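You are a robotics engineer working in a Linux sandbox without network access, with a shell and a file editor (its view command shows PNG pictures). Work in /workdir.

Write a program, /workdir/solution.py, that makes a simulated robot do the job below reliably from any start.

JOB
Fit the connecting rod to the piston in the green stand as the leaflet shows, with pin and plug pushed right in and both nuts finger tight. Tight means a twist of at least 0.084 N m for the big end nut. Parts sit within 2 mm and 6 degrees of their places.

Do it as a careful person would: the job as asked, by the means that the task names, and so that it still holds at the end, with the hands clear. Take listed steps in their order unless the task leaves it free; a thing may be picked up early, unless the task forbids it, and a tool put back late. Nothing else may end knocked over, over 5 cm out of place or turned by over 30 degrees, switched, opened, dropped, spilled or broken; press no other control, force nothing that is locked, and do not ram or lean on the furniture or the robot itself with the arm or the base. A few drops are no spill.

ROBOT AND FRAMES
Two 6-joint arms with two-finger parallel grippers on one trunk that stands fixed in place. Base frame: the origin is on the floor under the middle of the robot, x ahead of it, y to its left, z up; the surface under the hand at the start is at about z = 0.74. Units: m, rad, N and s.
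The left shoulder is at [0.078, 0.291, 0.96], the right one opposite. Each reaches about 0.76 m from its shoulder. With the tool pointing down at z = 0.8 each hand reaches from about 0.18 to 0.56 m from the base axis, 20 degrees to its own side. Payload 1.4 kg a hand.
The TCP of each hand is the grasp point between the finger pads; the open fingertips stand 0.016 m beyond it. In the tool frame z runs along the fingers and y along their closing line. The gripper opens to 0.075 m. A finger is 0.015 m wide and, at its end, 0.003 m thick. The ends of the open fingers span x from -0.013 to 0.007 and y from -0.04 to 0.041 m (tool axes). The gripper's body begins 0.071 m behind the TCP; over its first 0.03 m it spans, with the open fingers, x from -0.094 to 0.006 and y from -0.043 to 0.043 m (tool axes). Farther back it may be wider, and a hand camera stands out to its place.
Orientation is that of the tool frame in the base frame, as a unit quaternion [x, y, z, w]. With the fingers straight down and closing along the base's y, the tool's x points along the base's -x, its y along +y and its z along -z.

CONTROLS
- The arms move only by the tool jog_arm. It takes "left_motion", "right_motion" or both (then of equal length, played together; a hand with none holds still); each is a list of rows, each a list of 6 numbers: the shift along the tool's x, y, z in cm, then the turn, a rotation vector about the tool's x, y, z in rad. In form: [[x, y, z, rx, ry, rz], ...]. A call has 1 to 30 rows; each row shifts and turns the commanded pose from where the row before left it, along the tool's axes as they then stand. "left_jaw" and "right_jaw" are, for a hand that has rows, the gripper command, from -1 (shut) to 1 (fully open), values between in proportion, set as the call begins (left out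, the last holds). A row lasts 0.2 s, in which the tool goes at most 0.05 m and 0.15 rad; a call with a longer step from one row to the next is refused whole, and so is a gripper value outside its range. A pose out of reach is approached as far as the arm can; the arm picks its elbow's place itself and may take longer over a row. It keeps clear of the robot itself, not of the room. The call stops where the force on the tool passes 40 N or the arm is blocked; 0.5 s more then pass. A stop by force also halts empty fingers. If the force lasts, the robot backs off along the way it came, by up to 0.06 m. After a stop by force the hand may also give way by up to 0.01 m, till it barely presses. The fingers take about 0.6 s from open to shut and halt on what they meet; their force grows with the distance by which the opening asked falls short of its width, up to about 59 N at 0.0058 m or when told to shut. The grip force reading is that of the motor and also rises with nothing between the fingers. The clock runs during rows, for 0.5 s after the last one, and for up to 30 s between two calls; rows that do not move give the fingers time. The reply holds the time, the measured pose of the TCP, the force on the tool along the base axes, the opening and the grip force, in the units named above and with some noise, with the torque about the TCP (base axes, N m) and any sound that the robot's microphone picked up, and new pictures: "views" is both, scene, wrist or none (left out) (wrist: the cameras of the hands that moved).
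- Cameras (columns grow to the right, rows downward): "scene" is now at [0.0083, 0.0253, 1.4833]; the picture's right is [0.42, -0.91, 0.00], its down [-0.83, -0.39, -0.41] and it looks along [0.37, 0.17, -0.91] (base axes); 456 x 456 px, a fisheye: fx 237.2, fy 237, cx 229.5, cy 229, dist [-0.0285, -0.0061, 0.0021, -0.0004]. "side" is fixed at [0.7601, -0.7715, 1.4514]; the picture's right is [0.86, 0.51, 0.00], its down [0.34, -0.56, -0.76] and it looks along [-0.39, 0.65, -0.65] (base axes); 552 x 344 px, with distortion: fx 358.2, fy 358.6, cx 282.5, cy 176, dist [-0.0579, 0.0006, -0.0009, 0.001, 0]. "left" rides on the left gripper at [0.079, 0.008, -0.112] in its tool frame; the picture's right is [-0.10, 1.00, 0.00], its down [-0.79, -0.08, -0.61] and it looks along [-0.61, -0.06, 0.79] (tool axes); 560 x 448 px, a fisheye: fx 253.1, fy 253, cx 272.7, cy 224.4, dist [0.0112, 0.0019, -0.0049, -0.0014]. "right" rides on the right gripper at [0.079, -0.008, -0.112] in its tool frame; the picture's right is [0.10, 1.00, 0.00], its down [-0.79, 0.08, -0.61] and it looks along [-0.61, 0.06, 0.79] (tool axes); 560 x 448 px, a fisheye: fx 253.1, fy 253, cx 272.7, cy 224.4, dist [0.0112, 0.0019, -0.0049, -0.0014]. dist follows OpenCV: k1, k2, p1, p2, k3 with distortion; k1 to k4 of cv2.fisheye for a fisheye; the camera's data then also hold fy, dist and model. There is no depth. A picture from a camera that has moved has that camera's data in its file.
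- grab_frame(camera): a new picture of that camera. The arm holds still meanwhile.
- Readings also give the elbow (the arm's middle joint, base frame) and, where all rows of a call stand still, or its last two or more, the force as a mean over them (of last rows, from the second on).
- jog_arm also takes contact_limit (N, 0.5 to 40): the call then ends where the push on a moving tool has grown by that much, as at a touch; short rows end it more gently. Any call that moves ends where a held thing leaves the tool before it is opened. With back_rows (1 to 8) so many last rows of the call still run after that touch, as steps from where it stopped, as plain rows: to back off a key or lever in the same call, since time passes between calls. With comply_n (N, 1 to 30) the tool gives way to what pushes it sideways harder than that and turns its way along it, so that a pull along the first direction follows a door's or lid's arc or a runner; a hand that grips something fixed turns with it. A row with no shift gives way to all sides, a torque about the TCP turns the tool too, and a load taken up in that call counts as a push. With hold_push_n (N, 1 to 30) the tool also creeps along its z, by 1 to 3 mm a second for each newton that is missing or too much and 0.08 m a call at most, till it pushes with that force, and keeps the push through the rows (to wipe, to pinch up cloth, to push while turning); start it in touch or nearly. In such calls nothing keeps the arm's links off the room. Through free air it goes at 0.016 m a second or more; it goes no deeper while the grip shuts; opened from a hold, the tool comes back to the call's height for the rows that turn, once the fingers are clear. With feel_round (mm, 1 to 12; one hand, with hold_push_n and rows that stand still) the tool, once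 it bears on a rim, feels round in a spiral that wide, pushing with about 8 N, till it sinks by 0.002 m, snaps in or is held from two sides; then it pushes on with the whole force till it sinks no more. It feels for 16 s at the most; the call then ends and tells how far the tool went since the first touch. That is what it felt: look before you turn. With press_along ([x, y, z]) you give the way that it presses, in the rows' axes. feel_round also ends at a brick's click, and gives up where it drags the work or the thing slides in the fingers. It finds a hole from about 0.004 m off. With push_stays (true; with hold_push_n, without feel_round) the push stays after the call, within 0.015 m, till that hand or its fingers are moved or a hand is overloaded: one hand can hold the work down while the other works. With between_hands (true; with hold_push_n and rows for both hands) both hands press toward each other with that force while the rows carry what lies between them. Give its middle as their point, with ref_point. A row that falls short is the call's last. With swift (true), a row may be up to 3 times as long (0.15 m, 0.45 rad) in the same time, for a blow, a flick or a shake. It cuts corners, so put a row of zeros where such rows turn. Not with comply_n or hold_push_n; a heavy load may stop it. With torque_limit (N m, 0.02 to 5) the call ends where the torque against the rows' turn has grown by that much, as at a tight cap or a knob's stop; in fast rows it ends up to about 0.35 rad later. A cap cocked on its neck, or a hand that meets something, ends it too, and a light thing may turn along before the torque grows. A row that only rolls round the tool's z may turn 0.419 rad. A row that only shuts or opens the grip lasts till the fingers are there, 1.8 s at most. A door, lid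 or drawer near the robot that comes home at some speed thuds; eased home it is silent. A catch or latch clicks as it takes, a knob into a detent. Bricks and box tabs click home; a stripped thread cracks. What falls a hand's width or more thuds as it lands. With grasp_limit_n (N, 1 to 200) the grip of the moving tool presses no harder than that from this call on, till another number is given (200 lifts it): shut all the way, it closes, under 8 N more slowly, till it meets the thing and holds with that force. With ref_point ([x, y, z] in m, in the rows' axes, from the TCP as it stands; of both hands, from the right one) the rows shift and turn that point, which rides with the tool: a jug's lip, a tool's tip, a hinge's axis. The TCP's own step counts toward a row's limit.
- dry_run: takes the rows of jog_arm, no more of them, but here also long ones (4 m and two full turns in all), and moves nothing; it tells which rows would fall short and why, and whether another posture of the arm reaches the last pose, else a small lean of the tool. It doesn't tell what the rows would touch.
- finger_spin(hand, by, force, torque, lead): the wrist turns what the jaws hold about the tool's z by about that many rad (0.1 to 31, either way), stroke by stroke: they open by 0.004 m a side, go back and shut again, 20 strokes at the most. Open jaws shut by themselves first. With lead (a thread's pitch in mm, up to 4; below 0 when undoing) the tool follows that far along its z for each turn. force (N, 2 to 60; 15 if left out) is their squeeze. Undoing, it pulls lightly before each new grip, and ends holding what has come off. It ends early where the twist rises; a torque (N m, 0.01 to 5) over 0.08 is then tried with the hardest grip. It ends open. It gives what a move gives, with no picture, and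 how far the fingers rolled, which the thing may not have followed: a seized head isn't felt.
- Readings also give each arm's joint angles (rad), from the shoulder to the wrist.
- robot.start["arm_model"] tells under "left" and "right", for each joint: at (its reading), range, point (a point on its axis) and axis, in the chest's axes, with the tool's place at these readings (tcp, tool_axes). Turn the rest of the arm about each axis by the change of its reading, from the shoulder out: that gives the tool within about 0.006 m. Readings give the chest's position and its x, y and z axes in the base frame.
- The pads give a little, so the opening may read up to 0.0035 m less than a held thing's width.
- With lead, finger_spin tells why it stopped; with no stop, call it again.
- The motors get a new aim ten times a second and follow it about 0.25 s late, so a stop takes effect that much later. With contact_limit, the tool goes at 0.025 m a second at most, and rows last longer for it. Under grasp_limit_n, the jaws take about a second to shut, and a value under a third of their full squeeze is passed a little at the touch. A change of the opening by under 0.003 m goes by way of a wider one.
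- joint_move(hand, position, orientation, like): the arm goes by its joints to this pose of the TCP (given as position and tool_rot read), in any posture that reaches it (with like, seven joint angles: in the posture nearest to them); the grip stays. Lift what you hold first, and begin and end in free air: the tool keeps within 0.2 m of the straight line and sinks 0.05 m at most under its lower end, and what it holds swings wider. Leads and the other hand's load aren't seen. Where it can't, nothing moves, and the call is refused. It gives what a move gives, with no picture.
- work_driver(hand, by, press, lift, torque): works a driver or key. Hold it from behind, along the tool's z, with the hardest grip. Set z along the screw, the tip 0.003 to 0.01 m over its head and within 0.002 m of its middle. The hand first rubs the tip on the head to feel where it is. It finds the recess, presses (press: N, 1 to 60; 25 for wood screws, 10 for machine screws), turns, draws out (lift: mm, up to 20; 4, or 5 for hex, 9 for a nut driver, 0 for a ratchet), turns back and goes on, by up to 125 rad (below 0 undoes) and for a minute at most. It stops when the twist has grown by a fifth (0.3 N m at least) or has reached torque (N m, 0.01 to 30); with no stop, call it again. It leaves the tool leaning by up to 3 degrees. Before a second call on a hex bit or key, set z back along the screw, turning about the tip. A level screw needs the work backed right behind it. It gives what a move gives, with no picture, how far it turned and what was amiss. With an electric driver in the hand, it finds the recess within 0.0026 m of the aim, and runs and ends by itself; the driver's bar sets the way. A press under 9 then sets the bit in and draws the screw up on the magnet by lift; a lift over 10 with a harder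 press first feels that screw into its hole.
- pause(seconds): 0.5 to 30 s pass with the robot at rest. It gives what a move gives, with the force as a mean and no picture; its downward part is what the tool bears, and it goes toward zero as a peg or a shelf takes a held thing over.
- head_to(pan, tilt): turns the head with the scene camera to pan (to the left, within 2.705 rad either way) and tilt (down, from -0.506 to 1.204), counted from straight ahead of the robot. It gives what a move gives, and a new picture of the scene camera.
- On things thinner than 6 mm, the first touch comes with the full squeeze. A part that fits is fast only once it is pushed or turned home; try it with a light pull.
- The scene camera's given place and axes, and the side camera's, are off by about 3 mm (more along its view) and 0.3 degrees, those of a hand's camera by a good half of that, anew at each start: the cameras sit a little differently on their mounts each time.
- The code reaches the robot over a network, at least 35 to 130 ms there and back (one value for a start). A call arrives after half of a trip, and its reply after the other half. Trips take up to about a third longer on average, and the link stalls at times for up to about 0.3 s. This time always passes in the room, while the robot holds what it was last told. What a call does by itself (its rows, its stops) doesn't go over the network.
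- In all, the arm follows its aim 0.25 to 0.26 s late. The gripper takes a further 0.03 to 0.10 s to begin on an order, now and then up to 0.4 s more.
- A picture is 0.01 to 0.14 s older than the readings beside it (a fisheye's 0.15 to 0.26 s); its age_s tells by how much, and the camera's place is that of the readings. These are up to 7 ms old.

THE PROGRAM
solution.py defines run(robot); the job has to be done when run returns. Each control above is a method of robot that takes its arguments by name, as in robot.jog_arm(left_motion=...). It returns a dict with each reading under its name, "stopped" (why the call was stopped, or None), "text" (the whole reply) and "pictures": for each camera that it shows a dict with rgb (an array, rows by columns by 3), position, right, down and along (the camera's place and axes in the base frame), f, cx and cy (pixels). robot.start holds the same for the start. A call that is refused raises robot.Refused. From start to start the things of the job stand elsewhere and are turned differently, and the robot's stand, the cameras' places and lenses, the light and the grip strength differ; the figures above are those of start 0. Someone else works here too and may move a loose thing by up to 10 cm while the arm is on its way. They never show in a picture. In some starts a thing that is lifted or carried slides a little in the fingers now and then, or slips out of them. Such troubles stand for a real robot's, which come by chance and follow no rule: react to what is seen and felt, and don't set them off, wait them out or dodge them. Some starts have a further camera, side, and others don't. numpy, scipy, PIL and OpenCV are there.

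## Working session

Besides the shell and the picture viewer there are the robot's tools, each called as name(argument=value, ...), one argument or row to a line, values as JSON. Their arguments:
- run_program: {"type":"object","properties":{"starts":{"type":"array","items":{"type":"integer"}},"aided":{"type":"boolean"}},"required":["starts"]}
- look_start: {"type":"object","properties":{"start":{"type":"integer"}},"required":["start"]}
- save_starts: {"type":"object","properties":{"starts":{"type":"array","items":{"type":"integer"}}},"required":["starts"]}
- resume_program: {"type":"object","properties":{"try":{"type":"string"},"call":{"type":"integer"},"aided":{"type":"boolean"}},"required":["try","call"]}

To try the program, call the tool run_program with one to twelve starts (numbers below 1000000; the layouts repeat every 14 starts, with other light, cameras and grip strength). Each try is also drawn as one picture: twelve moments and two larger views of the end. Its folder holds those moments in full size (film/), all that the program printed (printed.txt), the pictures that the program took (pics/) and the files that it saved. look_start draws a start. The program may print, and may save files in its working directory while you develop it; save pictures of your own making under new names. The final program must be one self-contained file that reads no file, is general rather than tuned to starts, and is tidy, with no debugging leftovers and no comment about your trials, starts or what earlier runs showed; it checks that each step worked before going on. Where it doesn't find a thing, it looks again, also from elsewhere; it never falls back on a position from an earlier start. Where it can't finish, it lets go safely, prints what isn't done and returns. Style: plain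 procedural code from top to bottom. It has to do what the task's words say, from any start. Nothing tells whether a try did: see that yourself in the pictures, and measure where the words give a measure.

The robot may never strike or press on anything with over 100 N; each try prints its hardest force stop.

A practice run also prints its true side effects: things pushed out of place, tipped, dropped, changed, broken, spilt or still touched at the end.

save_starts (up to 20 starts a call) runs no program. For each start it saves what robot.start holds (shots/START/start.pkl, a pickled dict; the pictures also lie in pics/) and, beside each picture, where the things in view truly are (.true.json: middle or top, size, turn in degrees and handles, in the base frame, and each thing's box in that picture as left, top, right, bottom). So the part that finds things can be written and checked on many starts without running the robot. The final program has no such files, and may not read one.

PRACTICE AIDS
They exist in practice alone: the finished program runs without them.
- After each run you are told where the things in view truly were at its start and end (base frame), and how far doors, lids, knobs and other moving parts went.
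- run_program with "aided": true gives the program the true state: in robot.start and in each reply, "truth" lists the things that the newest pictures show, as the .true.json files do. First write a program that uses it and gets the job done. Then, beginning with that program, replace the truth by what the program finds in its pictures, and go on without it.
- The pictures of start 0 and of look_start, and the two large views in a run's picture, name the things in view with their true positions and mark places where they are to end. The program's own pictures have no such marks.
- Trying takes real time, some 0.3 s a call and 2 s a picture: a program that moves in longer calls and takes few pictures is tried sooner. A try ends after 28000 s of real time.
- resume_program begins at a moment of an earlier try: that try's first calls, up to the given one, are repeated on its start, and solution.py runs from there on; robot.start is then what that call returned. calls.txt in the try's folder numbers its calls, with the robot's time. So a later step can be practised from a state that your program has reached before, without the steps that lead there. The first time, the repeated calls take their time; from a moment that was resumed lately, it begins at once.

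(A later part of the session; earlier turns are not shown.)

run_program(
  starts=[17,21,18,12],
  aided=true,
)

```text
start 17: the program ran to its end; ended at 1729 s after 843 calls; force stops 1, the hardest at 44 N; side effects: none; picture: runs/030_start17/film.png
truly, at the start (base frame, m): connecting rod middle [0.7, -0.204, 0.749], turned -167.0 degrees; gudgeon pin middle [0.424, -0.385, 0.758], turned -151.0 degrees; pin plug middle [0.385, -0.408, 0.758], turned -151.0 degrees; bearing shell middle [0.489, -0.236, 0.75], turned 116.0 degrees; rod cap middle [0.523, -0.075, 0.752], turned -8.0 degrees; big end nut middle [0.576, -0.457, 0.746], turned -133.0 degrees; big end nut middle [0.506, -0.475, 0.746], turned 134.0 degrees; pin block middle [0.381, -0.409, 0.747], turned -151.0 degrees; leaflet middle [0.482, -0.719, 0.873], turned -131.0 degrees
truly, at the end (base frame, m): connecting rod middle [0.545, -0.333, 0.852], turned 45.0 degrees; gudgeon pin middle [0.545, -0.333, 0.786], turned -136.0 degrees; pin plug middle [0.532, -0.319, 0.786], turned 45.0 degrees; bearing shell middle [0.545, -0.332, 0.881], turned 45.0 degrees; rod cap middle [0.545, -0.333, 0.903], turned -135.0 degrees; big end nut middle [0.527, -0.351, 0.921], turned 172.0 degrees; big end nut middle [0.563, -0.314, 0.921], turned 58.0 degrees; pin block middle [0.379, -0.411, 0.747], turned -150.0 degrees; leaflet middle [0.482, -0.719, 0.873], turned -131.0 degrees; engine piston middle [0.545, -0.332, 0.781], turned -135.0 degrees
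All parts are fitted.

start 21: the program ran to its end; ended at 670 s after 304 calls; force stops 0; side effects: none; picture: runs/030_start21/film.png
truly, at the start (base frame, m): connecting rod middle [0.487, 0.26, 0.749], turned -97.0 degrees; gudgeon pin middle [0.457, -0.018, 0.758], turned -60.0 degrees; pin plug middle [0.481, -0.056, 0.758], turned -60.0 degrees; bearing shell middle [0.523, 0.087, 0.75], turned 61.0 degrees; rod cap middle [0.437, 0.156, 0.752], turned -84.0 degrees; big end nut middle [0.608, 0.025, 0.746], turned 167.0 degrees; big end nut middle [0.669, -0.094, 0.746], turned 72.0 degrees; pin block middle [0.482, -0.061, 0.747], turned -60.0 degrees; engine piston middle [0.62, 0.15, 0.781], turned -90.0 degrees
truly, at the end (base frame, m): connecting rod middle [0.62, 0.15, 0.852], turned 90.0 degrees; gudgeon pin middle [0.6, 0.15, 0.786], turned -89.0 degrees; pin plug middle [0.481, -0.057, 0.758], turned -60.0 degrees; bearing shell middle [0.523, 0.087, 0.75], turned 61.0 degrees; rod cap middle [0.437, 0.156, 0.752], turned -84.0 degrees; big end nut middle [0.608, 0.025, 0.746], turned 167.0 degrees; big end nut middle [0.669, -0.094, 0.746], turned 72.0 degrees
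Trying again: no hand can take the pin from where it lies to its place.
Trying again: no hand can take the pin from where it lies to its place.
Trying again: no hand can take the pin from where it lies to its place.
Trying again: no hand can take the pin from where it lies to its place.
Trying again: no hand can take the pin from where it lies to its place.
Trying again: no hand can take the pin from where it lies to its place.
Stopped: the pin would not go home. Not fitted: pin, plug, shell, cap, nut 1, nut 2.

start 18: the program ran to its end; ended at 1667 s after 693 calls; force stops 0; side effects: none; picture: runs/030_start18/film.png
truly, at the start (base frame, m): connecting rod middle [0.368, 0.232, 0.749], turned -36.0 degrees; gudgeon pin middle [0.422, 0.086, 0.758], turned -33.0 degrees; pin plug middle [0.461, 0.062, 0.758], turned -33.0 degrees; bearing shell middle [0.482, 0.218, 0.75], turned 20.0 degrees; rod cap middle [0.572, 0.408, 0.752], turned -13.0 degrees; big end nut middle [0.719, 0.22, 0.746], turned 84.0 degrees; big end nut middle [0.683, 0.078, 0.746], turned -76.0 degrees; engine piston middle [0.544, 0.262, 0.781], turned -45.0 degrees; pin block middle [0.464, 0.059, 0.747], turned -33.0 degrees
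truly, at the end (base frame, m): connecting rod middle [0.545, 0.262, 0.852], turned 135.0 degrees; gudgeon pin middle [0.545, 0.262, 0.786], turned -45.0 degrees; pin plug middle [0.487, 0.224, 0.747], turned 116.0 degrees; bearing shell middle [0.465, 0.221, 0.75], turned -65.0 degrees; rod cap middle [0.572, 0.408, 0.752], turned -13.0 degrees; big end nut middle [0.719, 0.22, 0.746], turned 84.0 degrees; big end nut middle [0.683, 0.078, 0.746], turned -76.0 degrees
Trying again: the plug was not found.
Trying again: the left arm was stopped on its way.
Trying again: the left arm was stopped on its way.
Trying again: the left arm was stopped on its way.
Trying again: the left arm was stopped on its way.
Stopped: the plug would not go home. Not fitted: plug, shell, cap, nut 1, nut 2.

start 12: the program ran to its end; ended at 1426 s after 636 calls; force stops 0; side effects: none; picture: runs/030_start12/film.png
truly, at the start (base frame, m): connecting rod middle [0.551, 0.184, 0.749], turned -114.0 degrees; gudgeon pin middle [0.533, -0.217, 0.758], turned -107.0 degrees; pin plug middle [0.521, -0.261, 0.758], turned -107.0 degrees; bearing shell middle [0.415, -0.068, 0.75], turned -116.0 degrees; rod cap middle [0.404, 0.123, 0.752], turned 48.0 degrees; big end nut middle [0.56, -0.156, 0.746], turned 80.0 degrees; big end nut middle [0.598, -0.167, 0.746], turned 117.0 degrees; pin block middle [0.519, -0.265, 0.747], turned -107.0 degrees; engine piston middle [0.57, 0.0, 0.781], turned -90.0 degrees; leaflet middle [0.767, -0.306, 0.873], turned -83.0 degrees
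truly, at the end (base frame, m): connecting rod middle [0.57, 0.0, 0.852], turned 90.0 degrees; gudgeon pin middle [0.571, 0.0, 0.786], turned -90.0 degrees; pin plug middle [0.551, 0.0, 0.786], turned 89.0 degrees; bearing shell middle [0.57, 0.0, 0.881], turned -90.0 degrees; rod cap middle [0.571, 0.0, 0.903], turned 91.0 degrees; big end nut middle [0.57, 0.026, 0.921], turned 95.0 degrees; big end nut middle [0.57, -0.026, 0.921], turned 89.0 degrees
All parts are fitted.
```

```bash
cd /workdir; ls; wc -l src/*; ls runs | tail -20
```

```text
dev
old
pics
runs
shots
solution.py
src
start0
v
  102 src/10_math.py
   70 src/20_mesh.py
   86 src/30_shapes.py
  230 src/40_vision.py
  122 src/45_spot.py
  127 src/50_arm.py
  167 src/55_belief.py
  248 src/60_motion.py
  255 src/70_find.py
  234 src/80_pick.py
  355 src/90_fit.py
 1996 total
023_start0
024_start0
025_start0
026_start0
026_start2
026_start4
026_start5
027_start0
028_start1
028_start3
028_start6
028_start7
029_start1
029_start10
029_start3
029_start8
030_start12
030_start17
030_start18
030_start21
```

```bash
cd /workdir; cat src/90_fit.py
```

```text
# ---------------------------------------------------------------- fitting the parts

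def misfit(job, name, point=np.zeros(3)):
    """How far a point of a part is from its place, in mm along the stand's axes."""
    return (apply(inv(seat(job, name)) @ where(job, name), point) - point) / MM


def sight_work(job, arm, name):
    """Take a picture at the stand, and learn from it where the hand and the seat of a part are."""
    view, wandering = look(job, arm), slot(arm["hand"]).start + np.arange(6)
    job["cov"][wandering, wandering] += (0.6 * PLAY) ** 2
    for other in ["stand"] + dict(pin=["piston"], plug=["piston"], shell=["rod"]).get(name, []):
        sight(job, view, other)
    return view


def way_in(job, name):
    return job["at"]["stand"][:3, :3] @ (EX if name in ("pin", "plug") else -EZ)


def to_go(job, name, point=np.zeros(3)):
    """How many mm a point of a part has still to go along its way in."""
    return (apply(seat(job, name), point) - apply(where(job, name), point)) @ way_in(job, name) / MM


def before_seat(job, name, mm):
    return pose(p=-mm * MM * way_in(job, name)) @ seat(job, name)


def offer(job, arm, mm):
    """Bring the held part to so many mm before its seat, checking it against the stand in pictures on the way."""
    name = arm["holds"]
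    travel(job, arm, seat(job, name) @ STANDOFF[kind(name)] @ inv(arm["grip"]), exact=True)
    if not sight_held(job, sight_work(job, arm, name), spread(1.5, [2, 5, 2])):
        return False
    follow(job, arm, line(tool_at(arm), before_seat(job, name, mm) @ inv(arm["grip"]), 4))
    sight_held(job, sight_work(job, arm, name), spread(0.5, 1))
    log('near', misfit(job, name), between(seat(job, name), where(job, name))[3:] / DEG, lag(arm))
    return True


def press(job, arm, point, step, force, sway=0.0):
    """Move a point of the tool by a step while pushing with a force, and sway it sideways by so many N."""
    n = 14 if sway else 4 + int(norm(step) / 0.003)
    share = np.minimum(np.arange(1, n + 1) / (n - 3), 1)[:, None]
    way, side = unit(force), job["at"]["stand"][:3, 1]
    sways = np.array([[*side, 0, 0, 0], [*np.cross(way, side) * 1.4, 0, 0, 0], [0, 0, 0, *EZ * 0.2 * abs(way[2])]])
    loads = np.r_[force, 0, 0, 0] * np.minimum(np.arange(1, n + 1) / 2, 1)[:, None]
    loads[1:-1] += sway * np.sin(np.arange(n - 2)[:, None] * np.pi / 3 + [0, 1.6, 0.8]) @ sways
    bear(job, arm, pose(p=share * step) @ tool_at(arm), point, loads)


def work_in(job, arm, point, goal, way, efforts):
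    """Push a point of the tool along a way to a goal, with the next effort (force, sway) each time it sticks.

    Returns the mm that it lacks."""
    def lacking():
        return (goal - apply(tool_at(arm), point)) @ way / MM

    for force, sway in efforts:
        left = np.inf
        while 0.3 < lacking() < left - 1.5:
            left = lacking()
            aside = goal - apply(tool_at(arm), point) - left * MM * way
            press(job, arm, point, 0.7 * aside + min(left + 1, 2 if sway else 6) * MM * way, force * way, sway)
            log('  work', force, sway, (apply(tool_at(arm), point) - goal) @ job["at"]["stand"][:3, :3] * 1e3)
    return lacking()


def work_part(job, arm, point, mm, efforts):
    """Push the held part in till a point of it is so many mm before its seat; returns the mm that it lacks."""
    name = arm["holds"]
    return work_in(job, arm, apply(arm["grip"], point), apply(before_seat(job, name, mm), point), way_in(job, name), efforts)


def enter(job, arm, point, entry, inside, efforts):
    """Start a point of the held part through a narrow entry and on till it is inside, both in mm before its seat.

    Where it lands on an edge, it is drawn back and tried a little to the side."""
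    name = arm["holds"]
    way, side = way_in(job, name), job["at"]["stand"][:3, 1]
    for a, b in ((0, 0), (2, 0), (-2, 0), (0, 2), (0, -2), (3.5, 0), (-3.5, 0)):
        tip = apply(arm["grip"], point)
        target = apply(before_seat(job, name, entry), point) + (a * np.cross(way, side) + b * side) * MM
        if way[2] < -0.5:
            arc_down = unit(point_rates(arm, tip)[:3, 1])
            trim(job, arm, tip, target - 3.5 * MM * arc_down, arc_down, 3.5)
            lower(job, arm, tip, to_go(job, name, point) - entry + 5)
        else:
            all(trim(job, arm, tip, target + mm * MM * way, way, 1.5, across) for mm, across in ((-2.5, 1.5), (-0.5, 1), (2, 1.3)))
        log('enter', a, b, misfit(job, name, point))
        if work_in(job, arm, tip, target + (entry - inside) * MM * way, way, efforts) < 1:
            return True
        follow(job, arm, line(tool_at(arm), before_seat(job, name, entry + 6) @ inv(arm["grip"]), 3))
        if not sight_held(job, sight_work(job, arm, name), spread(1, [1, 4, 1])):
            break
    return False


def withdraw(job, arm, x, z, **options):
    """Move the hand by so many mm along the stand's x and z."""
    T = tool_at(arm)
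    follow(job, arm, line(T, pose(p=job["at"]["stand"][:3, :3] @ [x * MM, 0, z * MM]) @ T, 6), **options)


def poke(job, arm, end, start, efforts):
    """Push with the shut fingertips along the bore to an end, from so many mm before it. Returns the mm it lacks."""
    corner, way = np.array([-6.5, 0, 15.5]) * MM, way_in(job, "pin")
    R = job["at"]["stand"][:3, :3] @ tool_axes(0, 52 * DEG)
    T = pose(R, end - (start + 6) * MM * way - R @ corner)
    if norm(between(tool_at(arm), T)[:3]) > 0.05 or norm(between(tool_at(arm), T)[3:]) > 0.3:
        travel(job, use(job, arm), pose(p=-0.025 * way) @ T, gap=40, exact=True)
        sight_work(job, arm, "plug")
    set_gap(job, arm, 0)
    follow(job, arm, line(tool_at(arm), T, 4))
    all(trim(job, arm, corner, end - mm * MM * way, way, 1.5, 2) for mm in np.linspace(start + 2, 0, 2 + int(start / 6)))
    lacking = work_in(job, arm, corner, end + 2 * MM * way, way, efforts) - 2
    withdraw(job, arm, -35, 5)
    return lacking


def step_aside(job, arm):
    """Take the hand's camera to where it sees how far things stand out of the piston's mouth."""
    mouth, way = apply(seat(job, "pin"), EX * (FACE_X - 8) * MM), way_in(job, "pin")
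    aside = rot(EZ * np.sign(bearing(mouth, arm["base"]) - bearing(way)) * 50 * DEG) @ way - 0.3 * EZ
    T, _ = viewpoint(job, arm, mouth, aside, 0.19, margin=0.015)
    travel(job, arm, tool_at(arm) if T is None else T, gap=75)


def insert(job, arm):
    """Bring the held part into its seat, or as far as the fingers can follow. False if it does not go in."""
    name, origin = arm["holds"], np.zeros(3)
    lightly, firmly = [(0.5, 0), (1.5, 0), (2.5, 0), (2, 1)], [(1, 0), (2.5, 0), (4, 1), (6, 1.5)]
    if name == "rod":
        return (offer(job, arm, 33) and enter(job, arm, origin, 26, 22, lightly)
                and enter(job, arm, EZ * 90 * MM, 15, 10.5, firmly)
                and work_part(job, arm, EZ * 90 * MM, 2.5, firmly) < 10)
    if name == "pin":
        return (offer(job, arm, 52) and enter(job, arm, EX * 20.5 * MM, 47.7, 42, lightly)
                and work_part(job, arm, -EX * 10 * MM, 23.5, firmly) < 12)
    if name == "plug":
        return (offer(job, arm, 22) and enter(job, arm, EX * 10 * MM, 17.9, 7, lightly)
                and work_part(job, arm, origin, 4.5, [(1, 0), (3, 0.7)]) < 4)
    if name == "shell":
        return offer(job, arm, 20) and enter(job, arm, origin, 11, 8, [(0.3, 0), (1, 0.7)])
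    if name == "cap":
        return (offer(job, arm, 47) and enter(job, arm, origin, 40, 34, lightly)
                and work_part(job, arm, origin, 3.5, firmly + [(7, 2)]) < 2)
    return offer(job, arm, 22) and enter(job, arm, origin, 16, 9.5, lightly)


def copper_in_mouth(job, view):
    """Whether the plug's head shows in the piston's mouth."""
    ring = rot(EX * np.arange(12)[:, None] * np.pi / 6) @ EY * MM
    pixels = project(view, apply(job["at"]["piston"] @ shift(FACE_X - 2, 0, BORE_Z), [6 * ring, 12 * ring]))
    colours = np.log(lookup(view["image"], pixels) + 6)
    head, around = np.median(colours[..., 0] - colours[..., 2], axis=1)
    log('  copper', head - around)
    return head - around > 0.5


def in_work(job, arm, name, mm):
    """Look whether a part that was let go is about so many mm before its seat, and note how it sits."""
    T = before_seat(job, name, mm)
    slack = spread([4, 0.5, 0.5], 1.5, both(T[:3, :3])) if name in RACK else spread([1, 1, 4], [4, 3, 3])
    believe(job, name, T, slack + spread(0, [0, 0, 25]) * (kind(name) == "nut"))
    view = sight_work(job, arm, name)
    seen = sight(job, view, name, dict(pin=0.5, plug=0.3).get(name, 0.55))
    log('in_work', name, seen, misfit(job, name), between(seat(job, name), where(job, name))[3:] / DEG, truth(job, name))
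    return copper_in_mouth(job, view) if name == "plug" else seen


def is_home(job, name):
    """Whether a part was last seen at its seat. The shell may lie a little askew, since the cap levels it."""
    off = between(seat(job, name), job["at"][name])
    askew = norm(off[3:5] if kind(name) == "nut" else off[3:]) / DEG
    return to_go(job, name) < 1.6 and norm(off[:3]) < 4.5 * MM and askew < (12 if name == "shell" else 5)


def push_pin(job, arm):
    """Push the pin in till its end is at the piston's face; the plug takes it the rest of the way."""
    mouth = apply(seat(job, "pin"), EX * (FACE_X - 1) * MM)
    lacking = poke(job, arm, mouth, max(to_go(job, "pin") - 6, 2), [(0.5, 0), (3, 0), (6, 1), (9, 2)])
    job["at"]["pin"] = before_seat(job, "pin", lacking + 7.7)
    return lacking < 2


def push_plug(job, arm):
    """Push the plug in till it stops, and look from the side whether it is home."""
    for force in (8, 11, 14):
        log('poked', poke(job, arm, apply(seat(job, "plug"), -EX * 10 * MM), 5, [(1, 0), (force / 2, 0), (force, 0.7)]))
        step_aside(job, arm)
        if in_work(job, arm, "plug", 0) and is_home(job, "plug"):
            return True
    return False


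# ---------------------------------------------------------------- turning the nuts

def stroke_plan(job, name):
    """An arm, and tool poses in the seat's frame that take it clockwise round a nut by one or two of its flats."""
    plans = []
    for arm, span, lean in itertools.product(ready_arms(job), (120, 60), (50, 56, 62, 68)):
        yaws = np.arange(span - 100, 101, 5)[:, None] - np.arange(0, span + 1, 7.5)
        sweeps = pose(rot(EZ * DEG * yaws[..., None])) @ grasp_pose((5, 0, 11), lean)
        spare = joints_for(arm, seat(job, name) @ shift(z=15) @ sweeps)[1].min(1)
        if spare.max() > 0.05:
            plans.append((min(spare.max(), 0.28) + 0.002 * (span - lean), arm, sweeps[spare.argmax()]))
            log('strokes', arm['hand'], span, lean, spare.max())
    if not plans:
        raise Unfinished("no hand can turn the " + name)
    return max(plans, key=lambda plan: plan[0])[1:]


def stroke(job, arm, sweep, feel):
    """Grip the nut and turn it. To feel is to stop on the way: true if the fingers then ride over its corners."""
    gaps = []
    for poses in np.split(sweep[1:], [-6, -3] if feel else []):
        follow(job, arm, poses, gap=0, wait=0 if gaps else 3, down=1.0)
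        gaps.append(arm["gap"])
    log('  stroke', np.array(gaps), between(sweep[-1], tool_at(arm)) * 1e3)
    return np.ptp(gaps) > 0.6 and min(gaps) > 9


def tighten(job, name):
    """Turn a nut down its stud, stroke by stroke, till it sits on the cap and the fingers' grip turns it no more."""
    arm, strokes = stroke_plan(job, name)
    half, lead, stuck, missed = len(strokes) // 2, np.zeros(3), 0, 0
    travel(job, use(job, arm), seat(job, name) @ shift(z=22) @ strokes[half], gap=28, exact=True)
    sight_work(job, arm, name)
    follow(job, arm, line(tool_at(arm), seat(job, name) @ strokes[half], 4) + list(seat(job, name) @ strokes[half::-1]))
    for n in range(1000 // len(strokes)):
        if (n % 4 == 0 or stuck > 1) and not in_work(job, arm, name, max(to_go(job, name), 0)):
            job["at"][name] = seat(job, name)
        if stuck > 1 and is_home(job, name) or stuck > 5:
            break
        sweep = seat(job, name) @ strokes
        trim(job, arm, TIP, apply(sweep[0], TIP), sweep[0][:3, 1], 4, 3)
        stuck = (stuck + 1) * stroke(job, arm, sweep, to_go(job, name) < 2)
        missed = (missed + 1) * (arm["gap"] < 9)
        follow(job, arm, pose(p=np.linspace(0, lead, len(sweep) - 1)) @ sweep[-2::-1], gap=28, wait=2)
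        lead = np.clip(lead + 0.7 * (apply(sweep[0], TIP) - apply(tool_at(arm), TIP)), -8 * MM, 8 * MM)
        log('  back', between(sweep[0], tool_at(arm)) * 1e3, lead * 1e3)
        if missed > 1:
            lose(job, name, apply(job["at"]["stand"], -0.06 * EX))
            break
    follow(job, arm, seat(job, name) @ pose(p=np.linspace(0, 25 * MM * EZ, half)) @ strokes[:half])
    return stuck > 1 and is_home(job, name)


# ---------------------------------------------------------------- the job

def put_back(job, arm):
    """Lay the held thing down where it was picked up."""
    T = job["at"][arm["holds"]] @ inv(arm["grip"])
    travel(job, arm, shift(z=25) @ T, exact=True)
    put_down(job, arm, T)


def at_stand(job, name):
    return name in job["at"] and norm(misfit(job, name)) < 80 and where(job, name)[2, 3] > BENCH + 0.035


def let_go(job, arm):
    """Open the fingers; at the stand, draw back to where the part can be seen."""
    name = arm["holds"]
    job["bringer"][name] = arm["hand"]
    release(job, arm)
    if not at_stand(job, name):
        return lose(job, name, job["at"][name][:3, 3])
    job["at"][name] = before_seat(job, name, to_go(job, name) if name in RACK else 7.5 * (kind(name) == "nut"))
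    withdraw(job, arm, *dict(rod=(-40, 0), pin=(-30, 0), plug=(-15, 0), nut=(-5, 22)).get(kind(name), (-30, 15)))
    if name == "rod":
        set_gap(job, arm, 75)


def advance(job, name):
    """One try at fitting a part, from wherever it is now. True if it is then home."""
    if holder(job, name) or not at_stand(job, name):
        arm = holder(job, name) or pick(job, name)
        checkpoint(job, name)
        if not insert(job, arm):
            follow(job, arm, line(tool_at(arm), seat(job, name) @ STANDOFF[kind(name)] @ inv(arm["grip"]), 5))
            return put_back(job, arm)
        let_go(job, arm)
    if kind(name) == "nut":
        return tighten(job, name)
    arm = job[job["bringer"][name]]
    if name == "pin":
        step_aside(job, arm)
    if not in_work(job, arm, name, to_go(job, name)):
        return lose(job, name, apply(job["at"]["stand"], -0.06 * EX))
    checkpoint(job, name + 'in')
    if name in RACK:
        return push_pin(job, arm) if name == "pin" else push_plug(job, arm)
    if is_home(job, name):
        return True
    grasp(job, name, next(plan for plan in fitting_grasps(job, name) if plan["arm"] is arm))
    return False


def fit_part(job, name):
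    """Fit a part and check that it is home, trying again where it is not."""
    for _ in range(7):
        try:
            if advance(job, name):
                job["fitted"].append(name)
                believe(job, name, seat(job, name), spread([0.5, 0.5, 0.2], 0.3))
                checkpoint(job, name + 'done')
                return
        except Slipped as trouble:
            print("Trying again: %s." % trouble)
            log('SLIPPED', name)
            let_go(job, holder(job, name))
        except (Unfinished, job["robot"].Refused) as trouble:
            print("Trying again: %s." % trouble)
            log(traceback.format_exc(limit=-3))
    raise Unfinished("the %s would not go home" % name)


def stand_back(job, arm):
    """Lay down what the hand still holds and take it clear of the work."""
    try:
        if arm["holds"]:
            put_back(job, arm)
        park(job, arm)
    except (Unfinished, job["robot"].Refused) as trouble:
        print("The %s hand stays where it is: %s." % (arm["hand"], trouble))
        job["robot"].jog_arm(**{arm["hand"] + "_motion": [[0] * 6] * 4, arm["hand"] + "_jaw": 1})


def run(robot):
    job = make_job(robot)
    try:
        for hand in HANDS:
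            anchor(job, job[hand], job[hand]["read"])
        find_stand(job)
        find_leaflet(job)
        survey(job, loose(job))
        for hand in HANDS:
            calibrate(job, use(job, job[hand]))
        checkpoint(job, 'cal')
        for name in SEAT:
            fit_part(job, name)
        if not push_plug(job, job[job["bringer"]["plug"]]):  # work on the big end rocks the rod, which can walk the plug out
            job["fitted"].remove("plug")
            raise Unfinished("the plug would not stay home")
        print("All parts are fitted.")
    except (Unfinished, robot.Refused) as trouble:
        print("Stopped: %s. Not fitted: %s." % (trouble, ", ".join(name for name in SEAT if name not in job["fitted"])))
        log(traceback.format_exc())
    for hand in HANDS:
        stand_back(job, job[hand])
```

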